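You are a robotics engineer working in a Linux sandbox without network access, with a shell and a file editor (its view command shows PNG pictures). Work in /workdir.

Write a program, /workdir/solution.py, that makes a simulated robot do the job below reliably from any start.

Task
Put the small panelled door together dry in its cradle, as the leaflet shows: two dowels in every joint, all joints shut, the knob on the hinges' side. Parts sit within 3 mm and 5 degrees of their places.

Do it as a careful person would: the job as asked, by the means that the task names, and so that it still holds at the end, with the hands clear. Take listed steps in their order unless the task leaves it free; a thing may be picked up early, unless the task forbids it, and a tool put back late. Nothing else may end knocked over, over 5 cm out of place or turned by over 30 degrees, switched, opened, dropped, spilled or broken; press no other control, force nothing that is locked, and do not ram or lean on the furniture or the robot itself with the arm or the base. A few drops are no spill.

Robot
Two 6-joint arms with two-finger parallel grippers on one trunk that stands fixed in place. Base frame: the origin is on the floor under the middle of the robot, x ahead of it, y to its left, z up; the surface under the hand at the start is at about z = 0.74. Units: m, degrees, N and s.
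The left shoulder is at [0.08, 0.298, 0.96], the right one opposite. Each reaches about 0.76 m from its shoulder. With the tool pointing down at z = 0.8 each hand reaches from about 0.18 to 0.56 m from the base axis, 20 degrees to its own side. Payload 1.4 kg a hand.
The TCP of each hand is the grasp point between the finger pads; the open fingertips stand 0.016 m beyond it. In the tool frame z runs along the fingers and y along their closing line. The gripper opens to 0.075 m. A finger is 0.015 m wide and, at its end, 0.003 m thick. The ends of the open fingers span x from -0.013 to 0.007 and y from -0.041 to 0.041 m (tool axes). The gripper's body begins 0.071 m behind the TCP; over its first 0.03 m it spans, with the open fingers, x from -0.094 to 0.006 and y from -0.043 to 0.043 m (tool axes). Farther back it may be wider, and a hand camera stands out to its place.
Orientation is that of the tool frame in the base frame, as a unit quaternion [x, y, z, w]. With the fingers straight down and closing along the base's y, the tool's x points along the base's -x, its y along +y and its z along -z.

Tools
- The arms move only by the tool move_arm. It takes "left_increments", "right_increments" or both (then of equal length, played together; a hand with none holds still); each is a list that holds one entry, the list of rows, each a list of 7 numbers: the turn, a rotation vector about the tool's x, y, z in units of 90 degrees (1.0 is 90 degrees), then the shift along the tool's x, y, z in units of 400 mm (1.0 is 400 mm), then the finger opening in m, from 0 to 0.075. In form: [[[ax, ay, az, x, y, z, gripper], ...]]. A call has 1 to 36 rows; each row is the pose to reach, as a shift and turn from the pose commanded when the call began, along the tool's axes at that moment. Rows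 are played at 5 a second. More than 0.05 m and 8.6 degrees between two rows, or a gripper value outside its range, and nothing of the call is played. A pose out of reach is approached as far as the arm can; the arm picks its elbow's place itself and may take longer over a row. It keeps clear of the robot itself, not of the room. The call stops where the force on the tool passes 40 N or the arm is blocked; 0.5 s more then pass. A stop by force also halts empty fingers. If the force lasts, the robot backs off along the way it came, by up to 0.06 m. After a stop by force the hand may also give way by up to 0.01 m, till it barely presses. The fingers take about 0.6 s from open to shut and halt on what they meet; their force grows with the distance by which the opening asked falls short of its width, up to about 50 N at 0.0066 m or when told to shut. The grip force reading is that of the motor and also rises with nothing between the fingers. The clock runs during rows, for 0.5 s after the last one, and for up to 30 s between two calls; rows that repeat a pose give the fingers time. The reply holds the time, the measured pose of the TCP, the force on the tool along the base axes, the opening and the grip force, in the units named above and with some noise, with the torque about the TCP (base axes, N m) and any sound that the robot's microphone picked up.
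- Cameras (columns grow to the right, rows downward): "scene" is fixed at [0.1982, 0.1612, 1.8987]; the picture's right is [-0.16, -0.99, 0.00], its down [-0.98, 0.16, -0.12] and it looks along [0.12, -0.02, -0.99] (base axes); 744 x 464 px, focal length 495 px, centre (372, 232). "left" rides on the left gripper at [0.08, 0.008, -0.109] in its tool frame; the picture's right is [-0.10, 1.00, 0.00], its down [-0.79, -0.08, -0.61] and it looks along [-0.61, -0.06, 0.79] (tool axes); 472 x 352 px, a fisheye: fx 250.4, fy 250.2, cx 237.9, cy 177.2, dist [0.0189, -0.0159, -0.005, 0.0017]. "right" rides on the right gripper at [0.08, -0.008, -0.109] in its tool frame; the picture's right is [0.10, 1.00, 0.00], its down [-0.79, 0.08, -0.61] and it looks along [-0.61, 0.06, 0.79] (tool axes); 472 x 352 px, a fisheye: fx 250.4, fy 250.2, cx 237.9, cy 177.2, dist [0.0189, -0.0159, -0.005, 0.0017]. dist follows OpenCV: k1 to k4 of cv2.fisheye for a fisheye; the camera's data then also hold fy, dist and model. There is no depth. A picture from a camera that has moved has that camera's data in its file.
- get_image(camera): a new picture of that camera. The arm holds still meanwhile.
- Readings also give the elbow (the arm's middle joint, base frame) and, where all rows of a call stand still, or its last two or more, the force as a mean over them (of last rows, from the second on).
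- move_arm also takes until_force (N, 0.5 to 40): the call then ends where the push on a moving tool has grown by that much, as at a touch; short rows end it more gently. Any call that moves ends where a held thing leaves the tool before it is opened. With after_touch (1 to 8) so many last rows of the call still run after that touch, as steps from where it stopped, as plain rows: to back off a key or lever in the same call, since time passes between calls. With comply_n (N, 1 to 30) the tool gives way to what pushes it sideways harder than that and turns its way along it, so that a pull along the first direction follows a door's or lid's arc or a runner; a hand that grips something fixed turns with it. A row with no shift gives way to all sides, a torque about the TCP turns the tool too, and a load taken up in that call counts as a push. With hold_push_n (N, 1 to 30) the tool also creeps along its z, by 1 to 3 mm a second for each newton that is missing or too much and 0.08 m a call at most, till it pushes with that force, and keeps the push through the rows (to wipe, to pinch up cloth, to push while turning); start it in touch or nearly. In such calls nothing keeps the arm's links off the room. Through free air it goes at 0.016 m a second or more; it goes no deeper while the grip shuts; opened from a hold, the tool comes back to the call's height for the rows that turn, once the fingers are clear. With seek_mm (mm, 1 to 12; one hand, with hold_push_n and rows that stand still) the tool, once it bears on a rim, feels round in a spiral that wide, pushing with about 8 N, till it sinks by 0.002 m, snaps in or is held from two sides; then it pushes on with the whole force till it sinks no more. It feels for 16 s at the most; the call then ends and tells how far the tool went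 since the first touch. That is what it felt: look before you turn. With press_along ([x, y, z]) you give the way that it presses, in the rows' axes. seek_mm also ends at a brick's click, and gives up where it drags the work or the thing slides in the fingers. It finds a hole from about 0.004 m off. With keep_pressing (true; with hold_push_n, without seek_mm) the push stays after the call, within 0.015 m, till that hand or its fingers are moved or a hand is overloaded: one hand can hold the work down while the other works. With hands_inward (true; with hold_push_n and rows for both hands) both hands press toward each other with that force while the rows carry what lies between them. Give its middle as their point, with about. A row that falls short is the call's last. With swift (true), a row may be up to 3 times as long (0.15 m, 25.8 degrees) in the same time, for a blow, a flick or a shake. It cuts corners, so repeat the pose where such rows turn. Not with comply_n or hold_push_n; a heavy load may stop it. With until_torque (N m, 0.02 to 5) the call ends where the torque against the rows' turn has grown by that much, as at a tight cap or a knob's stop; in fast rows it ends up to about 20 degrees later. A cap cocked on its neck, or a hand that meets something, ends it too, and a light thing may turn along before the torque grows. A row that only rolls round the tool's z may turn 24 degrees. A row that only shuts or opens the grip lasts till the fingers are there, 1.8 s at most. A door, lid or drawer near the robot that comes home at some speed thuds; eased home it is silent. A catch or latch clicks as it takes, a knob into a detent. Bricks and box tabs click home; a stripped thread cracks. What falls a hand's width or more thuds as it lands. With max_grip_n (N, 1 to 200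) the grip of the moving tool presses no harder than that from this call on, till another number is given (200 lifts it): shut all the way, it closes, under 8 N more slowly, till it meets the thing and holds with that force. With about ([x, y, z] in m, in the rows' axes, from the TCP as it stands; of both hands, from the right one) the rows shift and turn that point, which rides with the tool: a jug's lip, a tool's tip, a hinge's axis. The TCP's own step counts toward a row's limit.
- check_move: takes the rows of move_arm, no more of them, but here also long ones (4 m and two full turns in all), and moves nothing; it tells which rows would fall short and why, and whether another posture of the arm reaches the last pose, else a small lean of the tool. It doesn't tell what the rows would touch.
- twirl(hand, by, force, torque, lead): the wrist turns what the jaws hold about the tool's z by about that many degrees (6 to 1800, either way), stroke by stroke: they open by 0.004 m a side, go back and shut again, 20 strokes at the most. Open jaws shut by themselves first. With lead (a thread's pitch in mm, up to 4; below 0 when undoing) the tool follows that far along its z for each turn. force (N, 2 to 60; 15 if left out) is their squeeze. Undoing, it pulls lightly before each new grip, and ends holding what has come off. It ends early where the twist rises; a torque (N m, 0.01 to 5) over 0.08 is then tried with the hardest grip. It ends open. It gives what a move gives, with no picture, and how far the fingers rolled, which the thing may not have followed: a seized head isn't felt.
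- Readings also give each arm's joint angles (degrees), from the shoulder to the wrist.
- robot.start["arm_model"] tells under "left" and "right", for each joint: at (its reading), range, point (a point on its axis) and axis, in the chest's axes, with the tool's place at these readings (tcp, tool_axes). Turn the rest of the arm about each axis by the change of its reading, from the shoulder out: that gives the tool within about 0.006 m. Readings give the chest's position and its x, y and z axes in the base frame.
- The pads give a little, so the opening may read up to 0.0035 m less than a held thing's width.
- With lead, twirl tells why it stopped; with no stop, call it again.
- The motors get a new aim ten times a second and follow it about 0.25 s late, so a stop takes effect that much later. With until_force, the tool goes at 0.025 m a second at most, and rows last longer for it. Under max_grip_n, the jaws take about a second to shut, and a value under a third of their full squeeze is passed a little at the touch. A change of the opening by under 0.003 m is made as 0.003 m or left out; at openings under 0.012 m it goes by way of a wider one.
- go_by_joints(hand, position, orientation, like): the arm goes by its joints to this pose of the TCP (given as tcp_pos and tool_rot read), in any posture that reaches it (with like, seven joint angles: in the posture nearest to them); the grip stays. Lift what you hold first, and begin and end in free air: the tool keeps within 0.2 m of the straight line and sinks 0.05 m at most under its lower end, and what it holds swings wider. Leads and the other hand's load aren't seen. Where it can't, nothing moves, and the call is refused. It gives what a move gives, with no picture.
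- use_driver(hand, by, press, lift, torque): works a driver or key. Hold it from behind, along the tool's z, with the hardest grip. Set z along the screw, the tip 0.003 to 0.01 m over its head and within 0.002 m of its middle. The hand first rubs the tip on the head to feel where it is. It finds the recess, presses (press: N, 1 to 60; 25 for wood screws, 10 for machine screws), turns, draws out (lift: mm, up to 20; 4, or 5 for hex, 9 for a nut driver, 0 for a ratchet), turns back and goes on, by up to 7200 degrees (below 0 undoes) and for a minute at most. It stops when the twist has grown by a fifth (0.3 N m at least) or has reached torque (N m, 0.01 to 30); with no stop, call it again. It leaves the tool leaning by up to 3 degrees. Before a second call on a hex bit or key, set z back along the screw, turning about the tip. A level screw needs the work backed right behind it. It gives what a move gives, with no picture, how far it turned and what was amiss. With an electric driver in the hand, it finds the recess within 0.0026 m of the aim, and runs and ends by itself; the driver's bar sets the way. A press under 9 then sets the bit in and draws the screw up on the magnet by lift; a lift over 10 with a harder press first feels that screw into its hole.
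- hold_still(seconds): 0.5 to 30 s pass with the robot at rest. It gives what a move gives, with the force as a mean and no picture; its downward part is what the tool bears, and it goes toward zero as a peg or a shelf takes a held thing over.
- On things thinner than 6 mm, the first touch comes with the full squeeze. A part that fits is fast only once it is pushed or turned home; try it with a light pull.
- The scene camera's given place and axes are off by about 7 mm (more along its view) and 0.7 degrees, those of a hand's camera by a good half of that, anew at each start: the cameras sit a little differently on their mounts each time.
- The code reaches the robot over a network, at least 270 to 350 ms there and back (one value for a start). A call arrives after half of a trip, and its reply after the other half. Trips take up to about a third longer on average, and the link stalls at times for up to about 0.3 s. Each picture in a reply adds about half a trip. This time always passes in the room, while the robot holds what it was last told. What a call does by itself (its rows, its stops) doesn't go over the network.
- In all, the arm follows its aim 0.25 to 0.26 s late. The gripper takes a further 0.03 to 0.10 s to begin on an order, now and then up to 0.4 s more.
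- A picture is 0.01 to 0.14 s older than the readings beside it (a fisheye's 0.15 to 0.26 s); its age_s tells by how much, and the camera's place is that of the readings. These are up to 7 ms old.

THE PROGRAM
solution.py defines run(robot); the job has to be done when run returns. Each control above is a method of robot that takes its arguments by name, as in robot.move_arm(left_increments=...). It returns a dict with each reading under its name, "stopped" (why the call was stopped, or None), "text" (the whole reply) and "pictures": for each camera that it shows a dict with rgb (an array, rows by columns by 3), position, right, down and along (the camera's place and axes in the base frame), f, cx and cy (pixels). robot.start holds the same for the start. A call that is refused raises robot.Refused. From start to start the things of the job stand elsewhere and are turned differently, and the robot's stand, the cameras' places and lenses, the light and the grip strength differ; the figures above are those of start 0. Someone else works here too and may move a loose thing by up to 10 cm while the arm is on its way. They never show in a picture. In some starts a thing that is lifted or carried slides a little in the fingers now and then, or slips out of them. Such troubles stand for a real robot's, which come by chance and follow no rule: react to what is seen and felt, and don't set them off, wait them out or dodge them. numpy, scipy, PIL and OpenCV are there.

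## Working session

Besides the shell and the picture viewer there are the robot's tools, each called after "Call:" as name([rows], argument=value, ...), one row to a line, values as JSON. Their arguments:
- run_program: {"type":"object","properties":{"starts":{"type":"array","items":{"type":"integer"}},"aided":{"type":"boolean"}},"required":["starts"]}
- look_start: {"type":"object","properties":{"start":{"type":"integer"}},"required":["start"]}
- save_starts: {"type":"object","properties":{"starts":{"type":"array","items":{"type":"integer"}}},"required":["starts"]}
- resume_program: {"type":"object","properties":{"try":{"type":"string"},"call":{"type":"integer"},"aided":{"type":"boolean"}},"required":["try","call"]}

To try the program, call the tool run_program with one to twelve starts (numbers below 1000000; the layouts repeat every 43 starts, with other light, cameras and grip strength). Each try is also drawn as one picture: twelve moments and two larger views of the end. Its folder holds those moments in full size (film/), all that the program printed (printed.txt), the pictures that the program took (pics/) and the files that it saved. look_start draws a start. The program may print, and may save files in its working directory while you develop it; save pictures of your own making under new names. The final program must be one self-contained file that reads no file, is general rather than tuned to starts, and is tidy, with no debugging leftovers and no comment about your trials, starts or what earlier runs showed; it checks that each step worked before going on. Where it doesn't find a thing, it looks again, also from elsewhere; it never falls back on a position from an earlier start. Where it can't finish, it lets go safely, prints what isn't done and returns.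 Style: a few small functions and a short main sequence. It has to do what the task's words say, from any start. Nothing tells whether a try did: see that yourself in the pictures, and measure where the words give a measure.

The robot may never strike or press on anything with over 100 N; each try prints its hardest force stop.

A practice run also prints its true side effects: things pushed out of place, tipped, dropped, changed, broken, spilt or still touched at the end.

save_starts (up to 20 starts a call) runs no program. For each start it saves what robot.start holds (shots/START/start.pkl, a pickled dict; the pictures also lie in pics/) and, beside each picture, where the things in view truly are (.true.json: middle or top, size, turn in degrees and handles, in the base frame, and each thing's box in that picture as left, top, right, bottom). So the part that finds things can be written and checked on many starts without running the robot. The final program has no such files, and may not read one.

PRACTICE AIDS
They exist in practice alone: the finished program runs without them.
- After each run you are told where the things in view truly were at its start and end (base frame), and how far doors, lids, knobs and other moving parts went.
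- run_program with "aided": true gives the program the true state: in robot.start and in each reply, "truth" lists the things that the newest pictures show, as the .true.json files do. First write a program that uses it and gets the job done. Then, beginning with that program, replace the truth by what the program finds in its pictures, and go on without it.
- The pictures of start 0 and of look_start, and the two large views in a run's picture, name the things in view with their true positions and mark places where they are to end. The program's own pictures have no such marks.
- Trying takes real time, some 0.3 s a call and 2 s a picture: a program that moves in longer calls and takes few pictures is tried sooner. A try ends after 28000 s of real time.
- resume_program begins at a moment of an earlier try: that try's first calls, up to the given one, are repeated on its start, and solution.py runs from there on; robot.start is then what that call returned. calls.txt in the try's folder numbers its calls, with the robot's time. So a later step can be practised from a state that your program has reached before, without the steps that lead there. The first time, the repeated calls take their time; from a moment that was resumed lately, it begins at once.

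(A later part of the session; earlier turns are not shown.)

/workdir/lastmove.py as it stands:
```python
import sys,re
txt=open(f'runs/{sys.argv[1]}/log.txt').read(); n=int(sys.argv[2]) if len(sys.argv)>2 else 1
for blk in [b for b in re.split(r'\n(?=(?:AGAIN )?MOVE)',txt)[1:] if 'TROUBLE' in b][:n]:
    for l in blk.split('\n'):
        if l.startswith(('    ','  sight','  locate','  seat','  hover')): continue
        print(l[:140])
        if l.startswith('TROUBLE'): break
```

Call:
run_program(starts=[181,155,161,165,167,168,131,145,147,152,160,171], aided=true)

```text
start 181: the program ran to its end; ended at 1817 s after 943 calls; force stops 0; side effects: none; picture: runs/046_start181/film.png
truly, at the start (base frame, m): knob stile middle [0.4, 0.109, 0.762], turned -89.0 degrees; end rail middle [0.754, 0.281, 0.795], turned 147.0 degrees; twin-grooved rail middle [0.573, 0.464, 0.795], turned -175.0 degrees; end rail middle [0.642, 0.658, 0.795], turned -99.0 degrees; plywood door panel middle [0.437, 0.499, 0.806], turned -87.0 degrees; plywood door panel middle [0.444, 0.379, 0.806], turned -87.0 degrees; fluted dowel middle [0.522, -0.297, 0.76], turned 8.0 degrees; fluted dowel middle [0.671, 0.021, 0.76], turned 105.0 degrees; fluted dowel middle [0.337, 0.086, 0.76], turned 164.0 degrees; fluted dowel middle [0.631, -0.104, 0.76], turned -76.0 degrees; fluted dowel middle [0.653, 0.065, 0.76], turned 123.0 degrees; fluted dowel middle [0.416, -0.078, 0.76], turned 45.0 degrees; fluted dowel middle [0.639, -0.238, 0.76], turned 53.0 degrees; fluted dowel middle [0.397, -0.198, 0.76], turned -56.0 degrees; fluted dowel middle [0.617, 0.113, 0.76], turned -70.0 degrees; fluted dowel middle [0.464, -0.253, 0.76], turned -57.0 degrees
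truly, at the end (base frame, m): knob stile middle [0.533, 0.17, 0.918], turned -90.0 degrees; end rail middle [0.544, 0.045, 0.84], turned 91.0 degrees; twin-grooved rail middle [0.544, 0.171, 0.84], turned 91.0 degrees; end rail middle [0.544, 0.295, 0.84], turned -90.0 degrees; plywood door panel middle [0.544, 0.234, 0.839], turned 90.0 degrees; plywood door panel middle [0.544, 0.109, 0.839], turned 90.0 degrees; slotted block middle [0.441, 0.439, 0.754], turned -87.0 degrees; wide top board middle [0.367, -0.727, 0.764], turned -90.0 degrees
missing 0 surveys 1

start 155: the program ran to its end; ended at 1285 s after 600 calls; force stops 0; side effects: door rail on the floor; picture: runs/046_start155/film.png
truly, at the start (base frame, m): knob stile middle [0.384, -0.121, 0.762], turned -87.0 degrees; end rail middle [0.428, 0.216, 0.795], turned 139.0 degrees; twin-grooved rail middle [0.37, 0.144, 0.795], turned 0.0 degrees; end rail middle [0.39, 0.349, 0.795], turned -163.0 degrees; plywood door panel middle [0.493, 0.535, 0.806], turned -99.0 degrees; plywood door panel middle [0.474, 0.417, 0.806], turned -99.0 degrees; fluted dowel middle [0.455, -0.35, 0.76], turned 120.0 degrees; fluted dowel middle [0.469, 0.024, 0.76], turned 48.0 degrees; fluted dowel middle [0.474, -0.195, 0.76], turned 139.0 degrees; fluted dowel middle [0.499, -0.014, 0.76], turned 113.0 degrees; fluted dowel middle [0.584, 0.057, 0.766], turned 147.0 degrees; fluted dowel middle [0.626, -0.02, 0.76], turned 104.0 degrees; fluted dowel middle [0.669, -0.024, 0.76], turned 95.0 degrees; fluted dowel middle [0.511, 0.046, 0.766], turned 170.0 degrees; fluted dowel middle [0.314, -0.15, 0.76], turned 111.0 degrees; fluted dowel middle [0.699, -0.19, 0.76], turned 70.0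 degrees
truly, at the end (base frame, m): knob stile middle [0.384, -0.121, 0.762], turned -87.0 degrees; end rail middle [0.428, 0.216, 0.795], turned 139.0 degrees; end rail middle [0.545, 0.245, 0.84], turned -90.0 degrees; plywood door panel middle [0.493, 0.535, 0.806], turned -99.0 degrees; plywood door panel middle [0.474, 0.417, 0.806], turned -99.0 degrees; fluted dowel middle [0.455, -0.35, 0.76], turned 120.0 degrees; fluted dowel middle [0.469, 0.024, 0.76], turned 48.0 degrees; fluted dowel middle [0.474, -0.195, 0.76], turned 139.0 degrees; fluted dowel middle [0.544, -0.016, 0.784], turned 107.0 degrees; fluted dowel middle [0.545, 0.109, 0.784], turned 118.0 degrees; fluted dowel middle [0.545, 0.131, 0.785], turned -110.0 degrees; fluted dowel middle [0.314, -0.15, 0.76], turned 111.0 degrees; fluted dowel middle [0.545, 0.006, 0.784], turned 73.0 degrees; fluted dowel middle [0.643, -0.239, 0.76], turned -9.0 degrees; fluted dowel middle [0.646, -0.276, 0.76], turned 133.0 degrees; slotted block middle [0.484, 0.476, 0.754], turned -99.0 degrees
Trouble: the middle rail has slipped from the fingers.
Trouble: a rail is missing.
Trouble: a rail is missing.
missing 11 surveys 3

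start 161: the program ran to its end; ended at 1743 s after 922 calls; force stops 0; side effects: none; picture: runs/046_start161/film.png
truly, at the start (base frame, m): knob stile middle [0.386, -0.221, 0.762], turned -93.0 degrees; end rail middle [0.382, 0.356, 0.795], turned -42.0 degrees; twin-grooved rail middle [0.664, 0.016, 0.795], turned -53.0 degrees; end rail middle [0.603, 0.371, 0.795], turned -161.0 degrees; plywood door panel middle [0.37, 0.209, 0.806], turned -102.0 degrees; plywood door panel middle [0.345, 0.092, 0.806], turned -102.0 degrees; fluted dowel middle [0.467, -0.454, 0.76], turned -56.0 degrees; fluted dowel middle [0.482, -0.202, 0.745], turned -89.0 degrees; fluted dowel middle [0.473, -0.037, 0.76], turned 152.0 degrees; fluted dowel middle [0.502, -0.349, 0.76], turned 66.0 degrees; fluted dowel middle [0.648, -0.585, 0.76], turned -171.0 degrees; fluted dowel middle [0.493, -0.312, 0.76], turned -46.0 degrees; fluted dowel middle [0.312, -0.069, 0.76], turned -135.0 degrees; fluted dowel middle [0.355, -0.523, 0.76], turned 148.0 degrees; fluted dowel middle [0.67, -0.492, 0.76], turned 120.0 degrees; fluted dowel middle [0.416, -0.453, 0.76], turned 70.0 degrees
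truly, at the end (base frame, m): knob stile middle [0.534, -0.081, 0.917], turned -90.0 degrees; end rail middle [0.545, 0.044, 0.84], turned -89.0 degrees; twin-grooved rail middle [0.545, -0.081, 0.84], turned -90.0 degrees; end rail middle [0.545, -0.206, 0.84], turned 90.0 degrees; plywood door panel middle [0.545, -0.019, 0.839], turned 90.0 degrees; plywood door panel middle [0.545, -0.144, 0.839], turned -90.0 degrees; fluted dowel middle [0.545, -0.092, 0.894], turned 0.0 degrees; fluted dowel middle [0.545, -0.217, 0.894], turned 73.0 degrees; fluted dowel middle [0.545, -0.195, 0.894], turned 14.0 degrees; fluted dowel middle [0.545, 0.055, 0.894], turned -106.0 degrees; fluted dowel middle [0.545, 0.033, 0.894], turned -123.0 degrees; fluted dowel middle [0.545, -0.07, 0.894], turned 149.0 degrees
missing 0 surveys 1

start 165: the program ran to its end; ended at 1976 s after 992 calls; force stops 0; side effects: none; picture: runs/046_start165/film.png
truly, at the start (base frame, m): knob stile middle [0.41, -0.208, 0.762], turned -88.0 degrees; end rail middle [0.644, 0.46, 0.795], turned 44.0 degrees; twin-grooved rail middle [0.491, 0.41, 0.795], turned -7.0 degrees; end rail middle [0.686, 0.175, 0.795], turned 85.0 degrees; plywood door panel middle [0.361, 0.412, 0.806], turned -90.0 degrees; plywood door panel middle [0.362, 0.292, 0.806], turned -90.0 degrees; fluted dowel middle [0.359, -0.173, 0.76], turned 106.0 degrees; fluted dowel middle [0.618, 0.045, 0.76], turned -44.0 degrees; fluted dowel middle [0.461, -0.168, 0.76], turned -162.0 degrees; fluted dowel middle [0.686, -0.288, 0.76], turned 28.0 degrees; fluted dowel middle [0.481, -0.217, 0.76], turned 51.0 degrees; fluted dowel middle [0.668, 0.019, 0.76], turned 92.0 degrees;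 fluted dowel middle [0.445, 0.11, 0.76], turned 16.0 degrees; fluted dowel middle [0.378, 0.155, 0.76], turned -62.0 degrees; fluted dowel middle [0.675, -0.209, 0.76], turned -2.0 degrees; fluted dowel middle [0.481, -0.286, 0.76], turned -107.0 degrees
truly, at the end (base frame, m): knob stile middle [0.533, 0.121, 0.917], turned -90.0 degrees; end rail middle [0.545, 0.246, 0.84], turned -90.0 degrees; twin-grooved rail middle [0.544, 0.121, 0.84], turned -90.0 degrees; end rail middle [0.544, -0.005, 0.84], turned 90.0 degrees; plywood door panel middle [0.545, 0.184, 0.839], turned 90.0 degrees; plywood door panel middle [0.545, 0.059, 0.839], turned 90.0 degrees; slotted block middle [0.358, 0.352, 0.754], turned -89.0 degrees; wide top board middle [0.367, -0.777, 0.764], turned -90.0 degrees
missing 0 surveys 1

start 167: the program ran to its end; ended at 2551 s after 1285 calls; force stops 0; side effects: none; picture: runs/046_start167/film.png
truly, at the start (base frame, m): knob stile middle [0.37, -0.048, 0.762], turned -94.0 degrees; end rail middle [0.517, 0.494, 0.795], turned -50.0 degrees; twin-grooved rail middle [0.649, 0.309, 0.795], turned 127.0 degrees; end rail middle [0.686, 0.446, 0.795], turned -11.0 degrees; plywood door panel middle [0.431, 0.466, 0.806], turned -107.0 degrees; plywood door panel middle [0.396, 0.351, 0.806], turned -107.0 degrees; fluted dowel middle [0.486, -0.378, 0.76], turned -141.0 degrees; fluted dowel middle [0.429, -0.172, 0.76], turned 128.0 degrees; fluted dowel middle [0.462, -0.181, 0.76], turned 132.0 degrees; fluted dowel middle [0.307, -0.314, 0.76], turned 4.0 degrees; fluted dowel middle [0.653, -0.308, 0.76], turned -96.0 degrees; fluted dowel middle [0.412, -0.343, 0.76], turned -115.0 degrees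; fluted dowel middle [0.628, 0.094, 0.76], turned -106.0 degrees; fluted dowel middle [0.466, -0.286, 0.76], turned -26.0 degrees; fluted dowel middle [0.669, -0.131, 0.76], turned 79.0 degrees; fluted dowel middle [0.466, -0.09, 0.76], turned -138.0 degrees
truly, at the end (base frame, m): knob stile middle [0.534, 0.123, 0.927], turned -90.0 degrees; end rail middle [0.545, 0.245, 0.84], turned -90.0 degrees; twin-grooved rail middle [0.545, 0.121, 0.84], turned 89.0 degrees; end rail middle [0.545, -0.005, 0.84], turned 90.0 degrees; plywood door panel middle [0.546, 0.183, 0.839], turned 90.0 degrees; plywood door panel middle [0.545, 0.058, 0.839], turned 90.0 degrees; fluted dowel middle [0.545, 0.007, 0.897], turned 111.0 degrees; fluted dowel middle [0.545, -0.016, 0.894], turned 76.0 degrees; slotted block middle [0.411, 0.409, 0.754], turned -107.0 degrees; wide top board middle [0.367, -0.777, 0.764], turned -90.0 degrees
Trouble: no hand gets at the knob stile.
Trouble: no hand gets at the knob stile.
Trouble: no hand gets at the knob stile.
missing 0 surveys 3

start 168: the program ran to its end; ended at 2183 s after 1205 calls; force stops 0; side effects: none; picture: runs/046_start168/film.png
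truly, at the start (base frame, m): knob stile middle [0.334, -0.051, 0.762], turned 86.0 degrees; end rail middle [0.652, 0.266, 0.795], turned -152.0 degrees; twin-grooved rail middle [0.257, -0.012, 0.795], turned 42.0 degrees; end rail middle [0.551, 0.398, 0.795], turned 98.0 degrees; plywood door panel middle [0.256, 0.407, 0.806], turned -92.0 degrees; plywood door panel middle [0.252, 0.287, 0.806], turned -92.0 degrees; fluted dowel middle [0.589, 0.013, 0.76], turned -61.0 degrees; fluted dowel middle [0.391, -0.353, 0.76], turned -174.0 degrees; fluted dowel middle [0.397, -0.122, 0.76], turned -158.0 degrees; fluted dowel middle [0.399, -0.08, 0.76], turned 173.0 degrees; fluted dowel middle [0.349, -0.304, 0.76], turned 150.0 degrees; fluted dowel middle [0.219, -0.266, 0.76], turned 132.0 degrees; fluted dowel middle [0.279, -0.224, 0.76], turned -76.0 degrees; fluted dowel middle [0.541, 0.171, 0.76], turned 114.0 degrees; fluted dowel middle [0.474, -0.441, 0.76], turned -68.0 degrees; fluted dowel middle [0.277, -0.144, 0.76], turned -12.0 degrees
truly, at the end (base frame, m): knob stile middle [0.434, 0.071, 0.917], turned -90.0 degrees; end rail middle [0.444, -0.054, 0.84], turned 90.0 degrees; twin-grooved rail middle [0.444, 0.071, 0.84], turned 90.0 degrees; end rail middle [0.444, 0.196, 0.84], turned -90.0 degrees; plywood door panel middle [0.444, 0.133, 0.839], turned 90.0 degrees; plywood door panel middle [0.444, 0.009, 0.839], turned -90.0 degrees; slotted block middle [0.251, 0.347, 0.754], turned -91.0 degrees
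Trouble: the panel does not go in.
missing 0 surveys 2

start 131: the program ran to its end; ended at 1901 s after 993 calls; force stops 0; side effects: none; picture: runs/046_start131/film.png
truly, at the start (base frame, m): knob stile middle [0.216, -0.142, 0.762], turned -93.0 degrees; end rail middle [0.256, 0.207, 0.795], turned -155.0 degrees; twin-grooved rail middle [0.283, 0.057, 0.795], turned 121.0 degrees; end rail middle [0.519, 0.136, 0.795], turned 163.0 degrees; plywood door panel middle [0.302, 0.429, 0.806], turned -108.0 degrees; plywood door panel middle [0.266, 0.314, 0.806], turned -108.0 degrees; fluted dowel middle [0.478, 0.178, 0.76], turned 18.0 degrees; fluted dowel middle [0.327, -0.021, 0.76], turned -51.0 degrees; fluted dowel middle [0.339, -0.188, 0.76], turned 43.0 degrees; fluted dowel middle [0.276, -0.263, 0.76], turned 142.0 degrees; fluted dowel middle [0.417, -0.478, 0.76], turned 8.0 degrees; fluted dowel middle [0.521, -0.23, 0.76], turned -11.0 degrees; fluted dowel middle [0.542, -0.266, 0.76], turned 31.0 degrees; fluted dowel middle [0.474, -0.11, 0.76], turned -75.0 degrees; fluted dowel middle [0.366, -0.327, 0.76], turned 165.0 degrees; fluted dowel middle [0.568, -0.188, 0.76], turned -107.0 degrees
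truly, at the end (base frame, m): knob stile middle [0.383, 0.07, 0.917], turned -90.0 degrees; end rail middle [0.395, -0.055, 0.84], turned 90.0 degrees; twin-grooved rail middle [0.395, 0.07, 0.84], turned 91.0 degrees; end rail middle [0.394, 0.195, 0.84], turned -90.0 degrees; plywood door panel middle [0.395, 0.007, 0.839], turned 90.0 degrees; plywood door panel middle [0.394, 0.132, 0.839], turned 90.0 degrees; slotted block middle [0.282, 0.372, 0.754], turned -108.0 degrees; dowel holder middle [0.415, -0.255, 0.751], turned -90.0 degrees
Trouble: the knob stile has slipped from the fingers.
missing 0 surveys 2

start 145: the program ran to its end; ended at 1801 s after 959 calls; force stops 0; side effects: none; picture: runs/046_start145/film.png
truly, at the start (base frame, m): knob stile middle [0.328, 0.001, 0.762], turned -89.0 degrees; end rail middle [0.525, 0.418, 0.795], turned -176.0 degrees; twin-grooved rail middle [0.411, 0.207, 0.795], turned 102.0 degrees; end rail middle [0.507, 0.556, 0.795], turned -135.0 degrees; plywood door panel middle [0.406, 0.496, 0.806], turned -112.0 degrees; plywood door panel middle [0.362, 0.384, 0.806], turned -112.0 degrees; fluted dowel middle [0.601, -0.129, 0.76], turned -83.0 degrees; fluted dowel middle [0.375, 0.059, 0.76], turned 141.0 degrees; fluted dowel middle [0.403, -0.106, 0.76], turned -159.0 degrees; fluted dowel middle [0.439, 0.146, 0.748], turned -87.0 degrees; fluted dowel middle [0.6, -0.295, 0.76], turned -23.0 degrees; fluted dowel middle [0.619, -0.237, 0.76], turned 46.0 degrees; fluted dowel middle [0.321, -0.197, 0.76], turned 74.0 degrees; fluted dowel middle [0.587, -0.244, 0.76], turned 97.0 degrees; fluted dowel middle [0.568, 0.078, 0.76], turned 167.0 degrees; fluted dowel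 middle [0.548, 0.124, 0.76], turned 143.0 degrees
truly, at the end (base frame, m): knob stile middle [0.484, 0.17, 0.917], turned -90.0 degrees; end rail middle [0.495, 0.295, 0.84], turned -89.0 degrees; twin-grooved rail middle [0.495, 0.17, 0.84], turned 90.0 degrees; end rail middle [0.495, 0.045, 0.84], turned 90.0 degrees; plywood door panel middle [0.495, 0.232, 0.839], turned 90.0 degrees; plywood door panel middle [0.495, 0.107, 0.839], turned 90.0 degrees; slotted block middle [0.383, 0.44, 0.754], turned -112.0 degrees; wide top board middle [0.317, -0.727, 0.764], turned -90.0 degrees; narrow top board middle [0.317, -0.831, 0.764], turned -90.0 degrees
missing 0 surveys 1

start 147: the program ran to its end; ended at 1911 s after 926 calls; force stops 0; side effects: none; picture: runs/046_start147/film.png
truly, at the start (base frame, m): knob stile middle [0.28, -0.121, 0.762], turned -87.0 degrees; end rail middle [0.334, 0.194, 0.795], turned -150.0 degrees; twin-grooved rail middle [0.548, 0.543, 0.795], turned -101.0 degrees; end rail middle [0.341, 0.523, 0.795], turned 24.0 degrees; plywood door panel middle [0.375, 0.42, 0.806], turned -90.0 degrees; plywood door panel middle [0.375, 0.3, 0.806], turned -90.0 degrees; fluted dowel middle [0.434, -0.235, 0.76], turned -132.0 degrees; fluted dowel middle [0.409, -0.009, 0.76], turned -56.0 degrees; fluted dowel middle [0.441, -0.281, 0.76], turned 37.0 degrees; fluted dowel middle [0.681, 0.027, 0.76], turned -115.0 degrees; fluted dowel middle [0.555, -0.009, 0.745], turned 89.0 degrees; fluted dowel middle [0.388, -0.331, 0.76], turned -21.0 degrees; fluted dowel middle [0.557, -0.343, 0.76], turned 26.0 degrees; fluted dowel middle [0.343, -0.048, 0.76], turned -133.0 degrees; fluted dowel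 middle [0.335, 0.091, 0.76], turned -171.0 degrees; fluted dowel middle [0.59, -0.434, 0.76], turned 108.0 degrees
truly, at the end (base frame, m): knob stile middle [0.28, -0.121, 0.762], turned -87.0 degrees; end rail middle [0.494, -0.055, 0.84], turned 89.0 degrees; twin-grooved rail middle [0.495, 0.07, 0.84], turned -91.0 degrees; end rail middle [0.495, 0.195, 0.84], turned -89.0 degrees; plywood door panel middle [0.495, 0.133, 0.839], turned 90.0 degrees; plywood door panel middle [0.495, 0.007, 0.839], turned 90.0 degrees; fluted dowel middle [0.434, -0.235, 0.76], turned -132.0 degrees; fluted dowel middle [0.441, -0.281, 0.76], turned 37.0 degrees; fluted dowel middle [0.555, -0.009, 0.745], turned 89.0 degrees; fluted dowel middle [0.388, -0.331, 0.76], turned -21.0 degrees; fluted dowel middle [0.59, -0.434, 0.76], turned 108.0 degrees; fluted dowel middle [0.481, -0.375, 0.76], turned 47.0 degrees; slotted block middle [0.372, 0.36, 0.754], turned -90.0 degrees; wide top board middle [0.317, -0.827, 0.764], turned -90.0 degrees
Trouble: the left arm does not reach there.
Trouble: a dowel is missing.
Trouble: a dowel is missing.
Trouble: the fingers missed the panel.
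missing 7 surveys 4

start 152: the program ran to its end; ended at 1631 s after 871 calls; force stops 0; side effects: none; picture: runs/046_start152/film.png
truly, at the start (base frame, m): knob stile middle [0.319, -0.141, 0.762], turned -102.0 degrees; end rail middle [0.425, 0.164, 0.795], turned -51.0 degrees; twin-grooved rail middle [0.484, 0.392, 0.795], turned 2.0 degrees; end rail middle [0.526, 0.503, 0.795], turned -170.0 degrees; plywood door panel middle [0.31, 0.426, 0.806], turned -91.0 degrees; plywood door panel middle [0.308, 0.306, 0.806], turned -91.0 degrees; fluted dowel middle [0.581, 0.074, 0.76], turned -164.0 degrees; fluted dowel middle [0.644, 0.164, 0.76], turned 117.0 degrees; fluted dowel middle [0.63, 0.024, 0.76], turned 177.0 degrees; fluted dowel middle [0.676, 0.115, 0.76], turned -61.0 degrees; fluted dowel middle [0.513, -0.079, 0.755], turned 119.0 degrees; fluted dowel middle [0.459, -0.001, 0.766], turned -113.0 degrees; fluted dowel middle [0.421, 0.045, 0.76], turned 53.0 degrees; fluted dowel middle [0.571, 0.189, 0.76], turned -145.0 degrees; fluted dowel middle [0.415, -0.323, 0.76], turned -47.0 degrees; fluted dowel middle [0.423, -0.044, 0.76], turned 76.0 degrees
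truly, at the end (base frame, m): knob stile middle [0.483, 0.12, 0.917], turned -90.0 degrees; end rail middle [0.494, 0.245, 0.84], turned -90.0 degrees; twin-grooved rail middle [0.494, 0.12, 0.84], turned -90.0 degrees; end rail middle [0.494, -0.005, 0.84], turned 90.0 degrees; plywood door panel middle [0.494, 0.057, 0.839], turned 90.0 degrees; plywood door panel middle [0.494, 0.182, 0.839], turned 90.0 degrees; slotted block middle [0.309, 0.366, 0.754], turned -91.0 degrees; wide top board middle [0.317, -0.777, 0.764], turned -90.0 degrees
missing 0 surveys 1

start 160: the program ran to its end; ended at 1806 s after 921 calls; force stops 0; side effects: none; picture: runs/046_start160/film.png
truly, at the start (base frame, m): knob stile middle [0.254, -0.106, 0.762], turned -84.0 degrees; end rail middle [0.224, 0.329, 0.795], turned -78.0 degrees; twin-grooved rail middle [0.295, 0.179, 0.795], turned -106.0 degrees; end rail middle [0.532, 0.465, 0.795], turned -79.0 degrees; plywood door panel middle [0.354, 0.415, 0.806], turned -104.0 degrees; plywood door panel middle [0.325, 0.299, 0.806], turned -104.0 degrees; fluted dowel middle [0.385, 0.2, 0.745], turned 97.0 degrees; fluted dowel middle [0.342, 0.071, 0.76], turned 127.0 degrees; fluted dowel middle [0.347, 0.033, 0.76], turned 73.0 degrees; fluted dowel middle [0.359, -0.031, 0.76], turned 115.0 degrees; fluted dowel middle [0.248, -0.289, 0.76], turned 104.0 degrees; fluted dowel middle [0.363, -0.131, 0.76], turned -155.0 degrees; fluted dowel middle [0.461, -0.349, 0.76], turned 174.0 degrees; fluted dowel middle [0.407, 0.001, 0.766], turned -37.0 degrees; fluted dowel middle [0.573, 0.0, 0.76], turned -48.0 degrees; fluted dowel middle [0.328, -0.042, 0.76], turned -11.0 degrees
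truly, at the end (base frame, m): knob stile middle [0.433, 0.12, 0.917], turned -90.0 degrees; end rail middle [0.444, -0.005, 0.84], turned 90.0 degrees; twin-grooved rail middle [0.444, 0.12, 0.84], turned -90.0 degrees; end rail middle [0.444, 0.245, 0.84], turned -90.0 degrees; plywood door panel middle [0.444, 0.058, 0.839], turned 90.0 degrees; plywood door panel middle [0.444, 0.183, 0.839], turned 90.0 degrees; slotted block middle [0.339, 0.357, 0.754], turned -104.0 degrees; wide top board middle [0.267, -0.777, 0.764], turned -90.0 degrees
Trouble: things round the knob stile are not where they were.
missing 0 surveys 2

start 171: the program ran to its end; ended at 1853 s after 954 calls; force stops 0; side effects: none; picture: runs/046_start171/film.png
truly, at the start (base frame, m): knob stile middle [0.24, -0.093, 0.762], turned -87.0 degrees; end rail middle [0.225, 0.366, 0.795], turned -15.0 degrees; twin-grooved rail middle [0.585, 0.216, 0.795], turned -126.0 degrees; end rail middle [0.5, 0.41, 0.795], turned 77.0 degrees; plywood door panel middle [0.268, 0.273, 0.806], turned -89.0 degrees; plywood door panel middle [0.271, 0.153, 0.806], turned -89.0 degrees; fluted dowel middle [0.427, -0.055, 0.766], turned 117.0 degrees; fluted dowel middle [0.323, -0.007, 0.76], turned 28.0 degrees; fluted dowel middle [0.431, -0.428, 0.76], turned -129.0 degrees; fluted dowel middle [0.514, -0.013, 0.745], turned -83.0 degrees; fluted dowel middle [0.321, -0.05, 0.76], turned 4.0 degrees; fluted dowel middle [0.539, -0.127, 0.76], turned 142.0 degrees; fluted dowel middle [0.304, -0.158, 0.76], turned -85.0 degrees; fluted dowel middle [0.262, -0.378, 0.76], turned -176.0 degrees; fluted dowel middle [0.461, -0.016, 0.745], turned -86.0 degrees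; fluted dowel middle [0.522, -0.23, 0.76], turned 139.0 degrees
truly, at the end (base frame, m): knob stile middle [0.383, 0.02, 0.918], turned -90.0 degrees; end rail middle [0.394, 0.145, 0.84], turned -90.0 degrees; twin-grooved rail middle [0.394, 0.02, 0.84], turned -90.0 degrees; end rail middle [0.394, -0.105, 0.84], turned 90.0 degrees; plywood door panel middle [0.394, 0.083, 0.839], turned -90.0 degrees; plywood door panel middle [0.394, -0.042, 0.839], turned -90.0 degrees; slotted block middle [0.269, 0.213, 0.754], turned -89.0 degrees; dowel holder middle [0.415, -0.305, 0.751], turned -90.0 degrees
missing 0 surveys 1
```

```bash
cd /workdir; for s in 155 147 167; do echo "=== $s"; ./L 046_start$s | grep 'MOVE\|TROUBLE\|!!' | grep -B1 'TROUBLE\|!!\|AGAIN' | cut -c1-170; done; python lastmove.py 046_start155 1; awk '/MOVE.*middle rail/{f=1} f' runs/046_start155/log.txt | grep route | head -5 | cut -c1-250
```

```text
=== 155
MOVE @197 right dowel [ 124.1 -143.7   20.7] yaw 25 pitch 53 -> [  0. -11.  45.] yaw 45 pitch 53 cost 10.3
   !! 230 stopped in row 22 (right hand): the arm was blocked; the commanded pose is now the measured one []
--
MOVE @274 right dowel [ 153.3 -309.6   21.2] yaw 14 pitch 44 -> [   0. -114.   45.] yaw 15 pitch 44 cost 6.2
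AGAIN MOVE @323 left dowel [ -0.8 -11.9  54.2] yaw -75 pitch 20 -> [  0. -11.  45.] yaw -75 pitch 20 cost 1.6
AGAIN MOVE @339 left dowel [-0.5 11.1 47.6] yaw -75 pitch 20 -> [ 0. 11. 45.] yaw -75 pitch 20 cost 2.2
AGAIN MOVE @355 left dowel [  -0.1 -114.3   47.1] yaw -60 pitch 32 -> [   0. -114.   45.] yaw -60 pitch 32 cost 3.5
--
MOVE @417 left middle rail [-175.1   24.5   55. ] yaw -90 pitch 28 -> [  0.   0. 100.] yaw -0 pitch 28 cost 2.6
   !! 431 stopped in row 6 (left hand): the held thing left the tool; the commanded pose is now the measured one []
TROUBLE the middle rail has slipped from the fingers @ 431 
TROUBLE a rail is missing @ 516 
TROUBLE a rail is missing @ 599 
=== 147
MOVE @75 left dowel [185.6 -42.7  20.7] yaw -45 pitch 53 -> [   0. -136.   45.] yaw -45 pitch 53 cost 10.9
   !! 110 stopped in row 25 (left hand): the arm was blocked; the commanded pose is now the measured one []
--
MOVE @453 left panel [-120.1  230.2   66.3] yaw -90 pitch -32 -> [  0.  -62.5  99. ] yaw 90 pitch -32 cost 11.8
TROUBLE the left arm does not reach there @ 524 
--
MOVE @658 left panel [-122.1  349.9   66.3] yaw 90 pitch 32 -> [ 0.  62.5 99. ] yaw -90 pitch 32 cost 7.0
TROUBLE a dowel is missing @ 737 
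TROUBLE a dowel is missing @ 821 
AGAIN MOVE @909 left panel [  0.9  63.7 147. ] yaw -90 pitch 24 -> [ 0.  62.5 99. ] yaw -90 pitch 24 cost 3.2
TROUBLE the fingers missed the panel @ 924 
=== 167
MOVE @359 left dowel [-116.3 -292.3   20.6] yaw -51 pitch 32 -> [ 0. 11. 45.] yaw -15 pitch 32 cost 5.0
AGAIN MOVE @408 right dowel [  -0.3 -136.5   48.9] yaw 60 pitch 32 -> [   0. -136.   45.] yaw 60 pitch 32 cost 2.9
--
MOVE @895 right dowel [ -79.2 -406.    20.8] yaw -2 pitch 53 -> [  0.  11. 155.] yaw 15 pitch 53 cost 13.1
   !! 930 stopped in row 9 (right hand): the arm was blocked; the commanded pose is now the measured one []
--
MOVE @1039 left knob stile [-172.5 -119.7   22.5] yaw 70 pitch -30 -> [  0.    0.  177.5] yaw 90 pitch -30 cost 11.2
TROUBLE no hand gets at the knob stile @ 1092 
TROUBLE no hand gets at the knob stile @ 1186 
TROUBLE no hand gets at the knob stile @ 1284 
MOVE @417 left middle rail [-175.1   24.5   55. ] yaw -90 pitch 28 -> [  0.   0. 100.] yaw -0 pitch 28 cost 2.6
  truth new 421 end rail [545. 245. 840.] -90.0 0
  shades middle rail [77.4 92. ]
  shut 49.5 [-0.5  0.2  0.9 -0.1 -0.   0.2]
  load [-0.  -0.1  0.   0.3 -0.1 -0.1] 0.73 168
   !! 431 stopped in row 6 (left hand): the held thing left the tool; the commanded pose is now the measured one []
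  trouble in a move: the middle rail has slipped from the fingers
TROUBLE the middle rail has slipped from the fingers @ 431 
    route 0 [49.9 23.3] [20. 20. 20. 20. 20. 20. 20. 20. 20. 20. 20. 10.  0.  0.  0.  0.  0.  0.  0.  0.  0.  0.] least 30
    route 0 [151.4   0. ] [0. 0. 0. 0. 0. 0. 0. 0. 0. 0. 0. 0. 0. 0. 0. 0. 0. 0. 0. 0. 0. 0. 0. 0. 0. 0.] least 30
    route 0 [0. 0.] [0. 0. 0. 0. 0. 0. 0. 0. 0. 0. 0. 0. 0. 0. 0. 0. 0. 0. 0. 0. 0. 0. 0. 0. 0.] least 30
    route 0 [0. 0.] [0. 0. 0. 0. 0. 0. 0. 0. 0. 0. 0. 0. 0. 0. 0. 0. 0. 0. 0. 0. 0. 0. 0. 0.] least 30
    route 0 [0. 0.] [0. 0. 0. 0. 0. 0. 0. 0. 0. 0. 0. 0. 0. 0. 0. 0.] least 30
```

View /workdir/runs/046_start155/film.png

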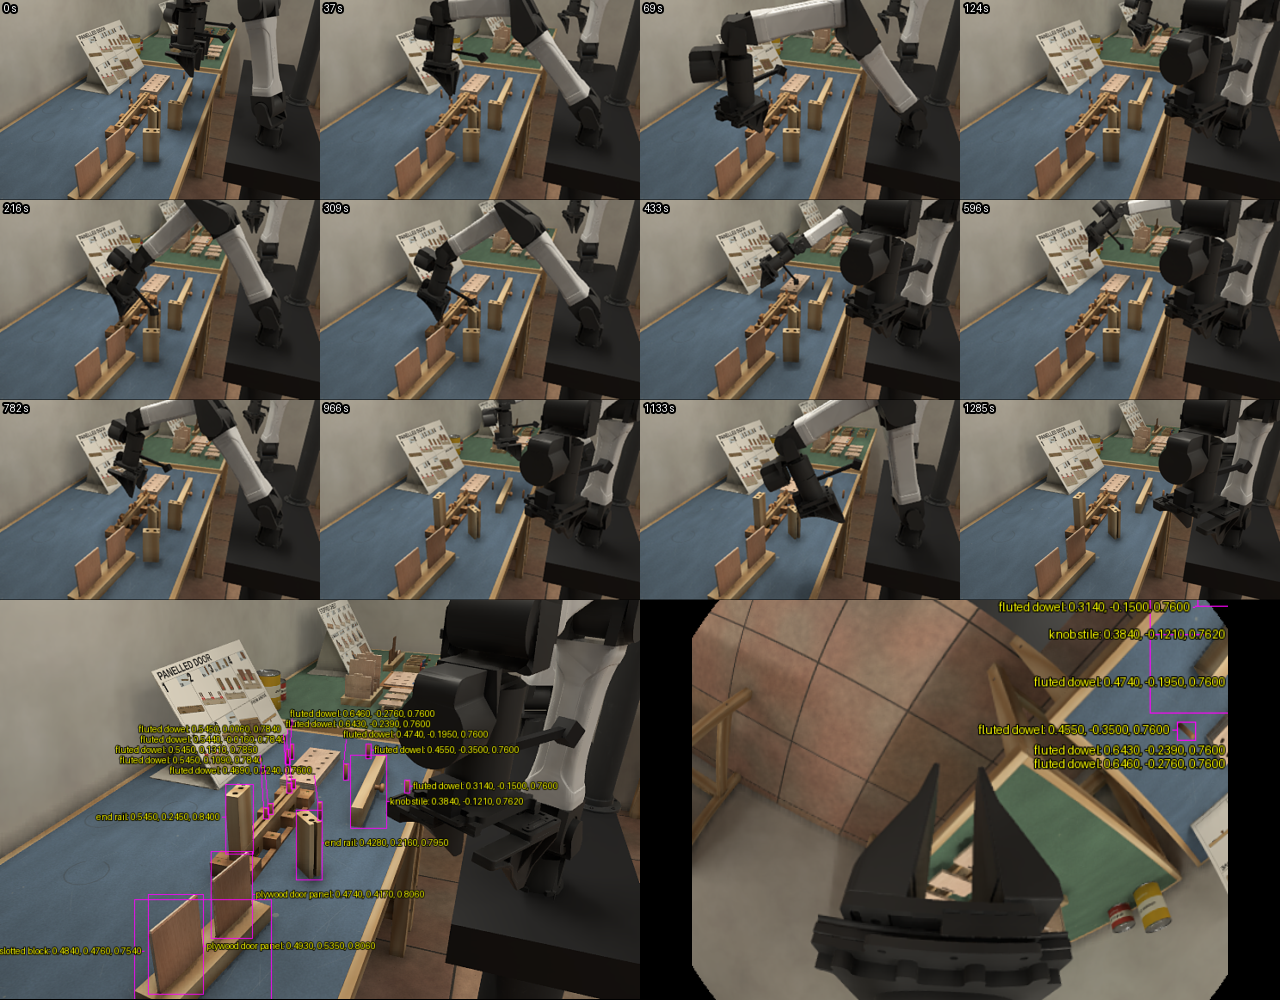

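```bash
cd /workdir && awk '/^MOVE @453 /{f=1} /^MOVE @658/{f=0} f' runs/046_start147/log.txt | grep -v '^      \|^  sight\|^  locate\|^  seat\|^  load\|^    [a-qs-z]\|^     ' | cut -c1-330 | head -90
```

```text
MOVE @453 left panel [-120.1  230.2   66.3] yaw -90 pitch -32 -> [  0.  -62.5  99. ] yaw 90 pitch -32 cost 11.8
    route 0 [0. 7.] [10.  10.  10.  10.  10.   0.   0.9  3.2  5.1  6.7  8.1  9.1  9.7 10.  20.  20.  20.  19.7 19.2 18.5 17.5 16.3 14.9 13.4 11.8] least 29
  hover [-1.3 -0.8 -0.   0.   1.6  0.6] 0.41 167
  hover [-1.3 -0.9  0.   0.   1.7  0.5] 0.41 167
  shut 4.1 [ 1.  -0.5 -0.  -0.2 -0.2 -0.1]
    route 0 [145.3   0. ] [ 3.1  6.1  9.1 12.  14.9 17.7 20.4 23.  25.4 27.7 29.9 31.9 33.7 35.3 36.8 38.  39.  39.8 40.4 40.7 40.8 40.8 40.8 40.6 40.2 39.6 38.7 37.5 36.1 34.4 32.5 30.4 28.1 25.5 22.7 19.6 16.4 13.   9.5  5.7  1.8  0.   0.   0.   0.   0.   0. ] least 30
    route 0.06 [145.3   0. ] [ 3.1  6.1  9.1 12.  14.9 17.7 20.4 23.  25.4 27.7 29.9 31.9 33.7 35.3 36.8 38.  39.  39.8 40.4 40.7 40.8 40.8 40.8 40.6 40.2 39.6 38.7 37.5 36.1 34.4 32.5 30.4 28.1 25.5 22.7 19.6 16.4 13.   9.5  5.7  1.8  0.   0.   0.   0.   0.   0. ] least 30
    route 0.12 [145.3   0. ] [ 3.1  6.1  9.1 12.  14.9 17.7 20.4 23.  25.4 27.7 29.9 31.9 33.7 35.3 36.8 38.  39.  39.8 40.4 40.7 40.8 40.8 40.8 40.6 40.2 39.6 38.7 37.5 36.1 34.4 32.5 30.4 28.1 25.5 22.7 19.6 16.4 13.   9.5  5.7  1.8  0.   0.   0.   0.   0.   0. ] least 30
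    route 0 [0. 0.] [ 0.  0.  0. 10. 10. 10. 10. 10. 10. 10. 10. 10. 10.] least 30
  feed 0 [-0.1 -1.2  3.1] [-0.9 -1.4 -0.2] 0.0
  feed 2 [-0.5 -0.9 -0.3] [-0.9 -1.2 -0.1] 0.0
  feed 3.5 [ 0.4 -0.5  0.2] [-2.8 -3.9  0.1] 0.0
  feed 4.5 [ 1.6 -1.8  7.2] [-6.6 -8.2  0. ] 0.0
    route 0 [0. 0.] [10. 10. 10. 10. 10. 10. 10. 10.  0.  0.  0.] least 30
    route 0 [0. 0.] [ 0.  0.  0.  0. 10. 10. 10. 10. 10. 10. 10. 10. 10.] least 30
  feed 0 [0.8 0.5 1.9] [-0.6 -1.2  0. ] 0.0
  feed 2 [0.9 0.5 1.3] [-0.6 -1.2  0.1] 0.0
  feed 3.5 [ 0.6 -1.1  1.1] [-2.6 -3.4 -0.2] 0.0
  feed 4.5 [ 0.3 -1.1  2.7] [-4.6 -6.3 -0.1] 0.0
  feed 5.5 [0.9 0.2 0.9] [-4.9 -6.3  0. ] 0.0
  feed 6.5 [0.7 0.6 1.5] [-4.8 -6.2  0.1] 0.0
  feed 8 [-2.3 -1.5  3.6] [-6.7 -8.9 -0.3] 0.5833333333333334
  trouble in a move: the left arm does not reach there
    route 0 [22.  95.1] [20.  30.  30.  40.  44.2 49.  49.  58.2 62.5 66.7 66.7 66.7 67.9 67.9 67.9 66.9 66.9 66.9 63.5 63.5 63.5 57.5 58.2 58.6 58.7 58.7 58.7 58.5 58.  57.2 56.1 54.8 53.1 51.2 49.1 46.7 44.1 41.2 38.2 35.  31.6 28.  24.3 20.5 16.5 12.5  8.4  4.3] least 30
    route 0.06 [22.  95.1] [20.  30.  30.  40.  40.  40.  39.  39.  38.2 38.2 32.5 34.4 37.9 41.1 44.2 46.9 49.4 51.6 53.5 55.1 56.4 57.5 58.2 58.6 58.7 58.7 58.7 58.5 58.  57.2 56.1 54.8 53.1 51.2 49.1 46.7 44.1 41.2 38.2 35.  31.6 28.  24.3 20.5 16.5 12.5  8.4  4.3] least 30
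    route 0.12 [22.  95.1] [20.  30.  30.  30.  30.  30.  13.7 18.2 22.5 26.7 30.6 34.4 37.9 41.1 44.2 46.9 49.4 51.6 53.5 55.1 56.4 57.5 58.2 58.6 58.7 58.7 58.7 58.5 58.  57.2 56.1 54.8 53.1 51.2 49.1 46.7 44.1 41.2 38.2 35.  31.6 28.  24.3 20.5 16.5 12.5  8.4  4.3] least 30
    route 0.18 [22.  95.1] [20.  30.  30.  30.  20.   9.  13.7 18.2 22.5 26.7 30.6 34.4 37.9 41.1 44.2 46.9 49.4 51.6 53.5 55.1 56.4 57.5 58.2 58.6 58.7 58.7 58.7 58.5 58.  57.2 56.1 54.8 53.1 51.2 49.1 46.7 44.1 41.2 38.2 35.  31.6 28.  24.3 20.5 16.5 12.5  8.4  4.3] least 30
  set down 0 [ 0.4  0.7 -0.3  0.2 -0.4 -0.2]
TROUBLE the left arm does not reach there @ 524 
    route 0 [71.3  0. ] [0. 0. 0. 0. 0. 0. 0. 0. 0. 0. 0. 0. 0. 0. 0. 0. 0. 0. 0. 0. 0. 0. 0. 0. 0.] least 30
    route 0 [0. 0.] [0. 0. 0. 0. 0. 0. 0. 0. 0. 0. 0. 0. 0. 0. 0. 0. 0. 0. 0. 0. 0. 0. 0. 0. 0. 0.] least 30
    route 0 [0. 0.] [0. 0. 0. 0. 0. 0. 0. 0. 0. 0. 0. 0. 0. 0. 0. 0.] least 30
    route 0 [0. 0.] [0. 0. 0. 0. 0. 0. 0. 0. 0. 0.] least 30
    route 0 [0. 0.] [0.  0.  0.  0.  0.  0.  0.  0.  0.  0.3 1.6 2.7 3.6 4.3 4.7 5.  5.1 5.1 5.1 4.9 4.6 4.3 4.1 3.7 3.1 2.4 1.6 0.6 0.  0.  0.  0.  0.  0.  0.  0.  0.  0.  0. ] least 30
    route 0 [0. 0.] [0. 0. 0. 0. 0. 0. 0. 0. 0. 0. 0. 0. 0. 0. 0. 0. 0. 0. 0. 0. 0. 0.] least 30
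    route 0 [0. 0.] [0. 0. 0. 0. 0. 0. 0. 0. 0. 0. 0. 0. 0. 0.] least 30
    route 0 [0. 0.] [0. 0. 0. 0. 0. 0. 0. 0. 0. 0. 0.] least 30
    route 0 [0. 0.] [0. 0. 0. 0. 0. 0. 0. 0. 0. 0. 0. 0. 0. 0. 0. 0. 0. 0. 0. 0. 0. 0. 0.] least 30
    route 0 [0. 0.] [0. 0. 0. 0. 0. 0. 0. 0. 0. 0. 0. 0. 0. 0. 0. 0.] least 30
    route 0 [0. 0.] [0. 0. 0. 0. 0. 0. 0. 0. 0. 0. 0. 0.] least 30
    route 0 [0. 0.] [0. 0. 0. 0. 0. 0. 0. 0. 0. 0. 0.] least 30
left 11 23 [-449.4  227.4  219.1] [ 0.   0.3 -0.8 -2.8  0.2 -2.6]
    route 0 [0. 0.] [0. 0. 0. 0. 0. 0. 0. 0. 0. 0. 0. 0. 0. 0. 0. 0. 0. 0. 0. 0. 0. 0.] least 30
    route 0 [0. 0.] [0. 0. 0. 0. 0. 0. 0. 0. 0. 0. 0. 0. 0. 0. 0. 0. 0. 0. 0. 0. 0. 0. 0. 0. 0.] least 30
    route 0 [0. 0.] [ 0.  0.  0.  0.  0.  0.  0.  0.  0.  0.  0.  0.  0.  0. 10. 10. 10. 10. 10.] least 30
    route 0 [0. 0.] [0. 0. 0. 0. 0. 0. 0. 0. 0.] least 30
    route 0 [0. 0.] [0. 0. 0. 0. 0. 0. 0. 0. 0. 0. 0. 0. 0. 0. 0. 0.] least 30
    route 0 [0. 0.] [0. 0. 0. 0. 0. 0. 0. 0. 0. 0. 0. 0.] least 30
    route 0 [0. 0.] [0. 0. 0. 0. 0. 0. 0. 0. 0. 0. 0. 0.] least 30
    route 0 [0. 0.] [0. 0. 0. 0. 0. 0. 0. 0. 0.] least 30
    route 0 [0. 0.] [0. 0. 0. 0. 0. 0. 0. 0. 0. 0. 0. 0. 0. 0.] least 30
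    route 0 [0. 0.] [0. 0. 0. 0. 0. 0. 0. 0. 0. 0. 0. 0. 0. 0. 0.] least 30
    route 0 [0. 0.] [0. 0. 0. 0. 0. 0. 0. 0. 0. 0. 0. 0. 0. 0.] least 30
    route 0 [0. 0.] [0. 0. 0. 0. 0. 0. 0. 0. 0.] least 30
    route 0 [0. 0.] [0. 0. 0. 0. 0. 0. 0. 0. 0. 0.] least 30
right 12 22 [-436.8 -368.1  220.1] [ 0.   0.7  0.5 -1.1 -0.3  2.1]
    rack [  94.4 -312.9   11. ] tilt 0 0.92 0 0.30189873417721524 True
stock [('dow', -107, -401, 20), ('dow', -54, -351, 20), ('dow', -61, -305, 20), ('dow', -14, -446, 20), ('lea', 198, -343, 10), ('rac', 94, -313, 11), ('kno', -204, -190, 23), ('sta', -122, 290, 14), ('pan', -120, 231, 66), ('pan', -122, 350, 66), ('dow', 92, -502, 21, 13)] 11 dowels 5
== checkpoint 599 t=1176 rss 289 cpu 146
    route 0 [0. 0.] [0. 0. 0. 0. 0. 0. 0. 0. 0. 0. 0. 0. 0. 0. 0. 0. 0. 0. 0. 0.] least 30
    route 0 [0. 0.] [0. 0. 0. 0. 0. 0. 0. 0. 0. 0. 0. 0. 0. 0. 0. 0. 0. 0. 0. 0. 0. 0. 0. 0. 0. 0. 0. 0. 0.] least 29
    route 0 [0. 0.] [0. 0. 0. 0. 0. 0. 0. 0. 0. 0. 0. 0. 0. 0.] least 29
  seen middle rail [  0. 100.] -0.3 [ 0.1 -0.   0.  -0.1  0.1  0.4] 0.61 488
  seen end rail [125. 100.] -0.2 [-0.   0.  -0.1 -0.1  0.  -0. ] 0.69 513
  seen end rail [-125.  100.] -0.4 [-0.2 -0.1  0.  -0.1  0.1  0.2] 0.69 515
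MOVE @606 left panel [-119.8  231.3   66.2] yaw 90 pitch 40 -> [  0.  -62.5  99. ] yaw -90 pitch 40 cost 12.5
    route 0 [0.  7.1] [10.  10.  10.  10.  10.  10.  20.  20.  20.  20.  20.  10.  10.  10.  10.   2.7  3.3  3.6 13.7 13.7 13.7 13.5 13.  12.3 11.3] least 30
  hover [ 0.   1.2  0.4  0.1 -0.2  0.2] 0.55 164
  hover [ 0.1  1.3  0.3  0.  -0.3  0.3] 0.56 164
  shut 4.1 [-0.4  1.4 -0.4  0.2  0.  -0.2]
    route 0 [145.5   0. ] [ 3.8  7.2 10.3 13.1 15.6 17.7 19.5 21.1 22.4 23.5 24.3 24.9 25.3 25.5 25.6 25.6 25.6 25.4 25.2 24.8 24.3 23.6 22.9 22.  21.  19.9 18.6 17.3 15.8 14.2 12.4 10.4  8.3  6.   3.4  0.6  0.   0.   0.  0.   0.   0.   0.   0. ] least 30
  SLID [-0.3  0.1 -1.   0.3  2.   0.2] 0.75
    route 0 [0. 0.] [ 0.  0.  0. 10. 10. 10. 10. 10. 10. 10. 10.] least 30
  feed 0 [0.4 0.5 0.4] [-0.  -0.2  0.1] 0.0
  feed 2 [0.7 0.1 1.9] [-0.1 -0.3  0.1] 0.0
  feed 3.5 [ 0.7 -0.8  0.8] [-0.2 -0.3 -0.2] 0.0
  feed 4.5 [ 0.4 -0.6  1.3] [-0.  -0.1 -0.2] 0.0
  feed 5.5 [ 0.4 -0.6  2.2] [-0.  -0.1 -0.2] 0.0
  feed 6.5 [ 0.1 -0.1  0.4] [ 0.  -0.1 -0.2] 0.0
  feed 8 [ 0.6 -1.  -2. ] [-0.3  0.1  0.1] 0.0
  feed 10 [1.  0.  0.4] [-0.1 -0.   0.2] 0.0
  feed 12 [0.5 0.7 2.2] [-0.2  0.1  0.1] 0.0
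  feed 14 [ 0.4 -0.1  1.4] [-0.4 -0.3  0. ] 0.0
  feed 19 [ 0.4 -0.9  0.8] [-0.5 -0.2 -0. ] 0.0
  feed 26 [0.2 1.2 1. ] [ 0.1 -0.2 -0. ] 0.0
  feed 35 [-0.3  1.1  1.2] [ 0.3  0.1 -0.1] 0.0
  feed 45 [ 0.1  0.8 -1. ] [ 0.2  0.2 -0. ] 0.0
  feed 57 [0.5 0.6 2. ] [ 0.2  0.2 -0.2] 0.0
  feed 70 [ 0.3  0.2 -1.9] [-0.1 -0.3  0.3] 0.0
  feed 85 [ 0.3 -0.3  3.1] [-0.1 -0.2  0.1] 0.0
```

```bash
cd /workdir && awk '/^MOVE @895 /{f=1} /TROUBLE/{f=0} f' runs/046_start167/log.txt | grep  'MOVE\|press\|seen\|!!\|touch' | cut -c1-130 | head -90
```

```text
MOVE @895 right dowel [ -79.2 -406.    20.8] yaw -2 pitch 53 -> [  0.  11. 155.] yaw 15 pitch 53 cost 13.1
  press 7 0 [-0.4  0.7 18.4] [ 0.1 -0.2  0.3] [ 0.2 -0.2  6.6]
  press 13 12 [-0.4  0.2 11.5] [-0.1  0.3 -0.2] [-4.5 -6.2  4.4]
  press 16 12 [0.1 0.3 6.8] [-0.1  0.2 -0.4] [-0.1 -1.   7.2]
  press 19 12 [-0.6  0.6  0.9] [ 0.   0.3 -0.3] [-0.2  0.   6.6]
  press 22 12 [ 1.1 -0.1 -0.9] [ 0.1 -0.3 -0.8] [-1.6 -2.2  6.5]
   !! 930 stopped in row 9 (right hand): the arm was blocked; the commanded pose is now the measured one []
  press 25 12 [1.6 1.2 1.7] [ 0.5 -0.9 -0.5] [-6.  -6.7 -1. ]
MOVE @931 right dowel [-133.7 -462.8   20.6] yaw -7 pitch 20 -> table [-232.9 -120.2   20. ] yaw 45 pitch 20 cost 0.9
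MOVE @962 left dowel [-233.1 -120.7   20. ] yaw -45 pitch 20 -> [  0. 114. 155.] yaw -60 pitch 20 cost 4.2
  press 7 0 [ 0.6  0.  19.9] [ 0.   0.  -0.3] [-2.1 -0.1  6.4]
  press 13 12 [-0.1  0.9 12.2] [-0.2  0.8 -0.3] [-1.8  0.7  4.6]
  press 16 12 [0.3 1.  6.6] [-0.6  0.6 -0.4] [ 0.1 -0.8  7.8]
  press 19 12 [1.2 1.6 1. ] [-0.4  0.3 -0.5] [-7.5  0.   3.5]
  press 22 12 [1.7 1.9 0.3] [-0.3 -0.2 -0.7] [-1.6  0.8  8.2]
  press 0 0 [ 1.1  1.7 -0.6] [-0.4  0.1 -0.5] [-2.3 -0.  -0.8]
  seen middle rail [  0. 100.] -0.5 [-0.1  0.   0.   0.  -0.1 -0.1] 0.6 347
  seen end rail [125. 100.] 0.6 [ 0.2  0.2  0.3 -0.1 -0.1  0.8] 0.67 336
  seen end rail [-125.  100.] -0.4 [ 0.2 -0.  -0.6  0.1 -0.1  0.5] 0.72 338
  seen panel [-62.5  99. ] 0.3 [-0.4  0.2  0.7 -0.1 -0.1 -0.1] 0.5 227
  seen panel [62.5 99. ] 0.3 [-0.8 -0.1  1.6  0.2 -0.1 -0.2] 0.5 227
  seen dowel [136. 155.] -0.7 [-0.5  0.2 -0.5 -0.  -0.   0. ] 0.87 48
  seen dowel [-136.  155.] -1.4 [ 0.   0.1 -1.1  0.  -0.   0. ] 0.89 48
  seen dowel [-114.  155.] 0.8 [-0.1  0.   1.9 -0.  -0.  -0. ] 0.73 52
  seen dowel [-11. 155.] -1.1 [-0.   0.2 -0.7 -0.  -0.   0. ] 0.83 48
  seen dowel [ 11. 155.] -1.5 [-0.3 -0.2 -1.   0.  -0.  -0. ] 0.93 30
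  seen dowel [114. 155.] -0.5 [ 0.2  0.2 -0.4 -0.  -0.  -0. ] 0.72 40
MOVE @1008 right knob stile [-164.6 -168.3   22.5] yaw 86 pitch 0 -> table [-172.9 -120.    22.5] yaw 70 pitch -0 cost 3.7
MOVE @1039 left knob stile [-172.5 -119.7   22.5] yaw 70 pitch -30 -> [  0.    0.  177.5] yaw 90 pitch -30 cost 11.2
  press 7 0 [-0.  -1.6 22. ] [-0.8 -0.9 -0. ] [ 1.8 -0.3  8. ]
  press 13 12 [-0.7  8.   7.6] [ 2.4 -0.7 -0. ] [ 0.  -1.   7.2]
  press 13 12 [0.  6.9 5. ] [ 2.  -0.2 -0.2] [ 0.  -0.5 10.2]
  press 16 12 [0.5 7.1 4.8] [ 2.1 -0.4  0.1] [-0.2 -0.5 10.3]
  press 19 12 [0.6 8.2 3.9] [ 2.6 -0.4  0. ] [-3.9 -1.1 10.8]
  press 0 0 [0.4 5.2 4. ] [ 1.6 -0.2 -0.2] [-0.  -0.   1.8]
  seen knob stile [  0.  177.5] 9.7 [-0.2  1.9  9.5 -3.5 -0.4 -0.2] 0.74 424
```

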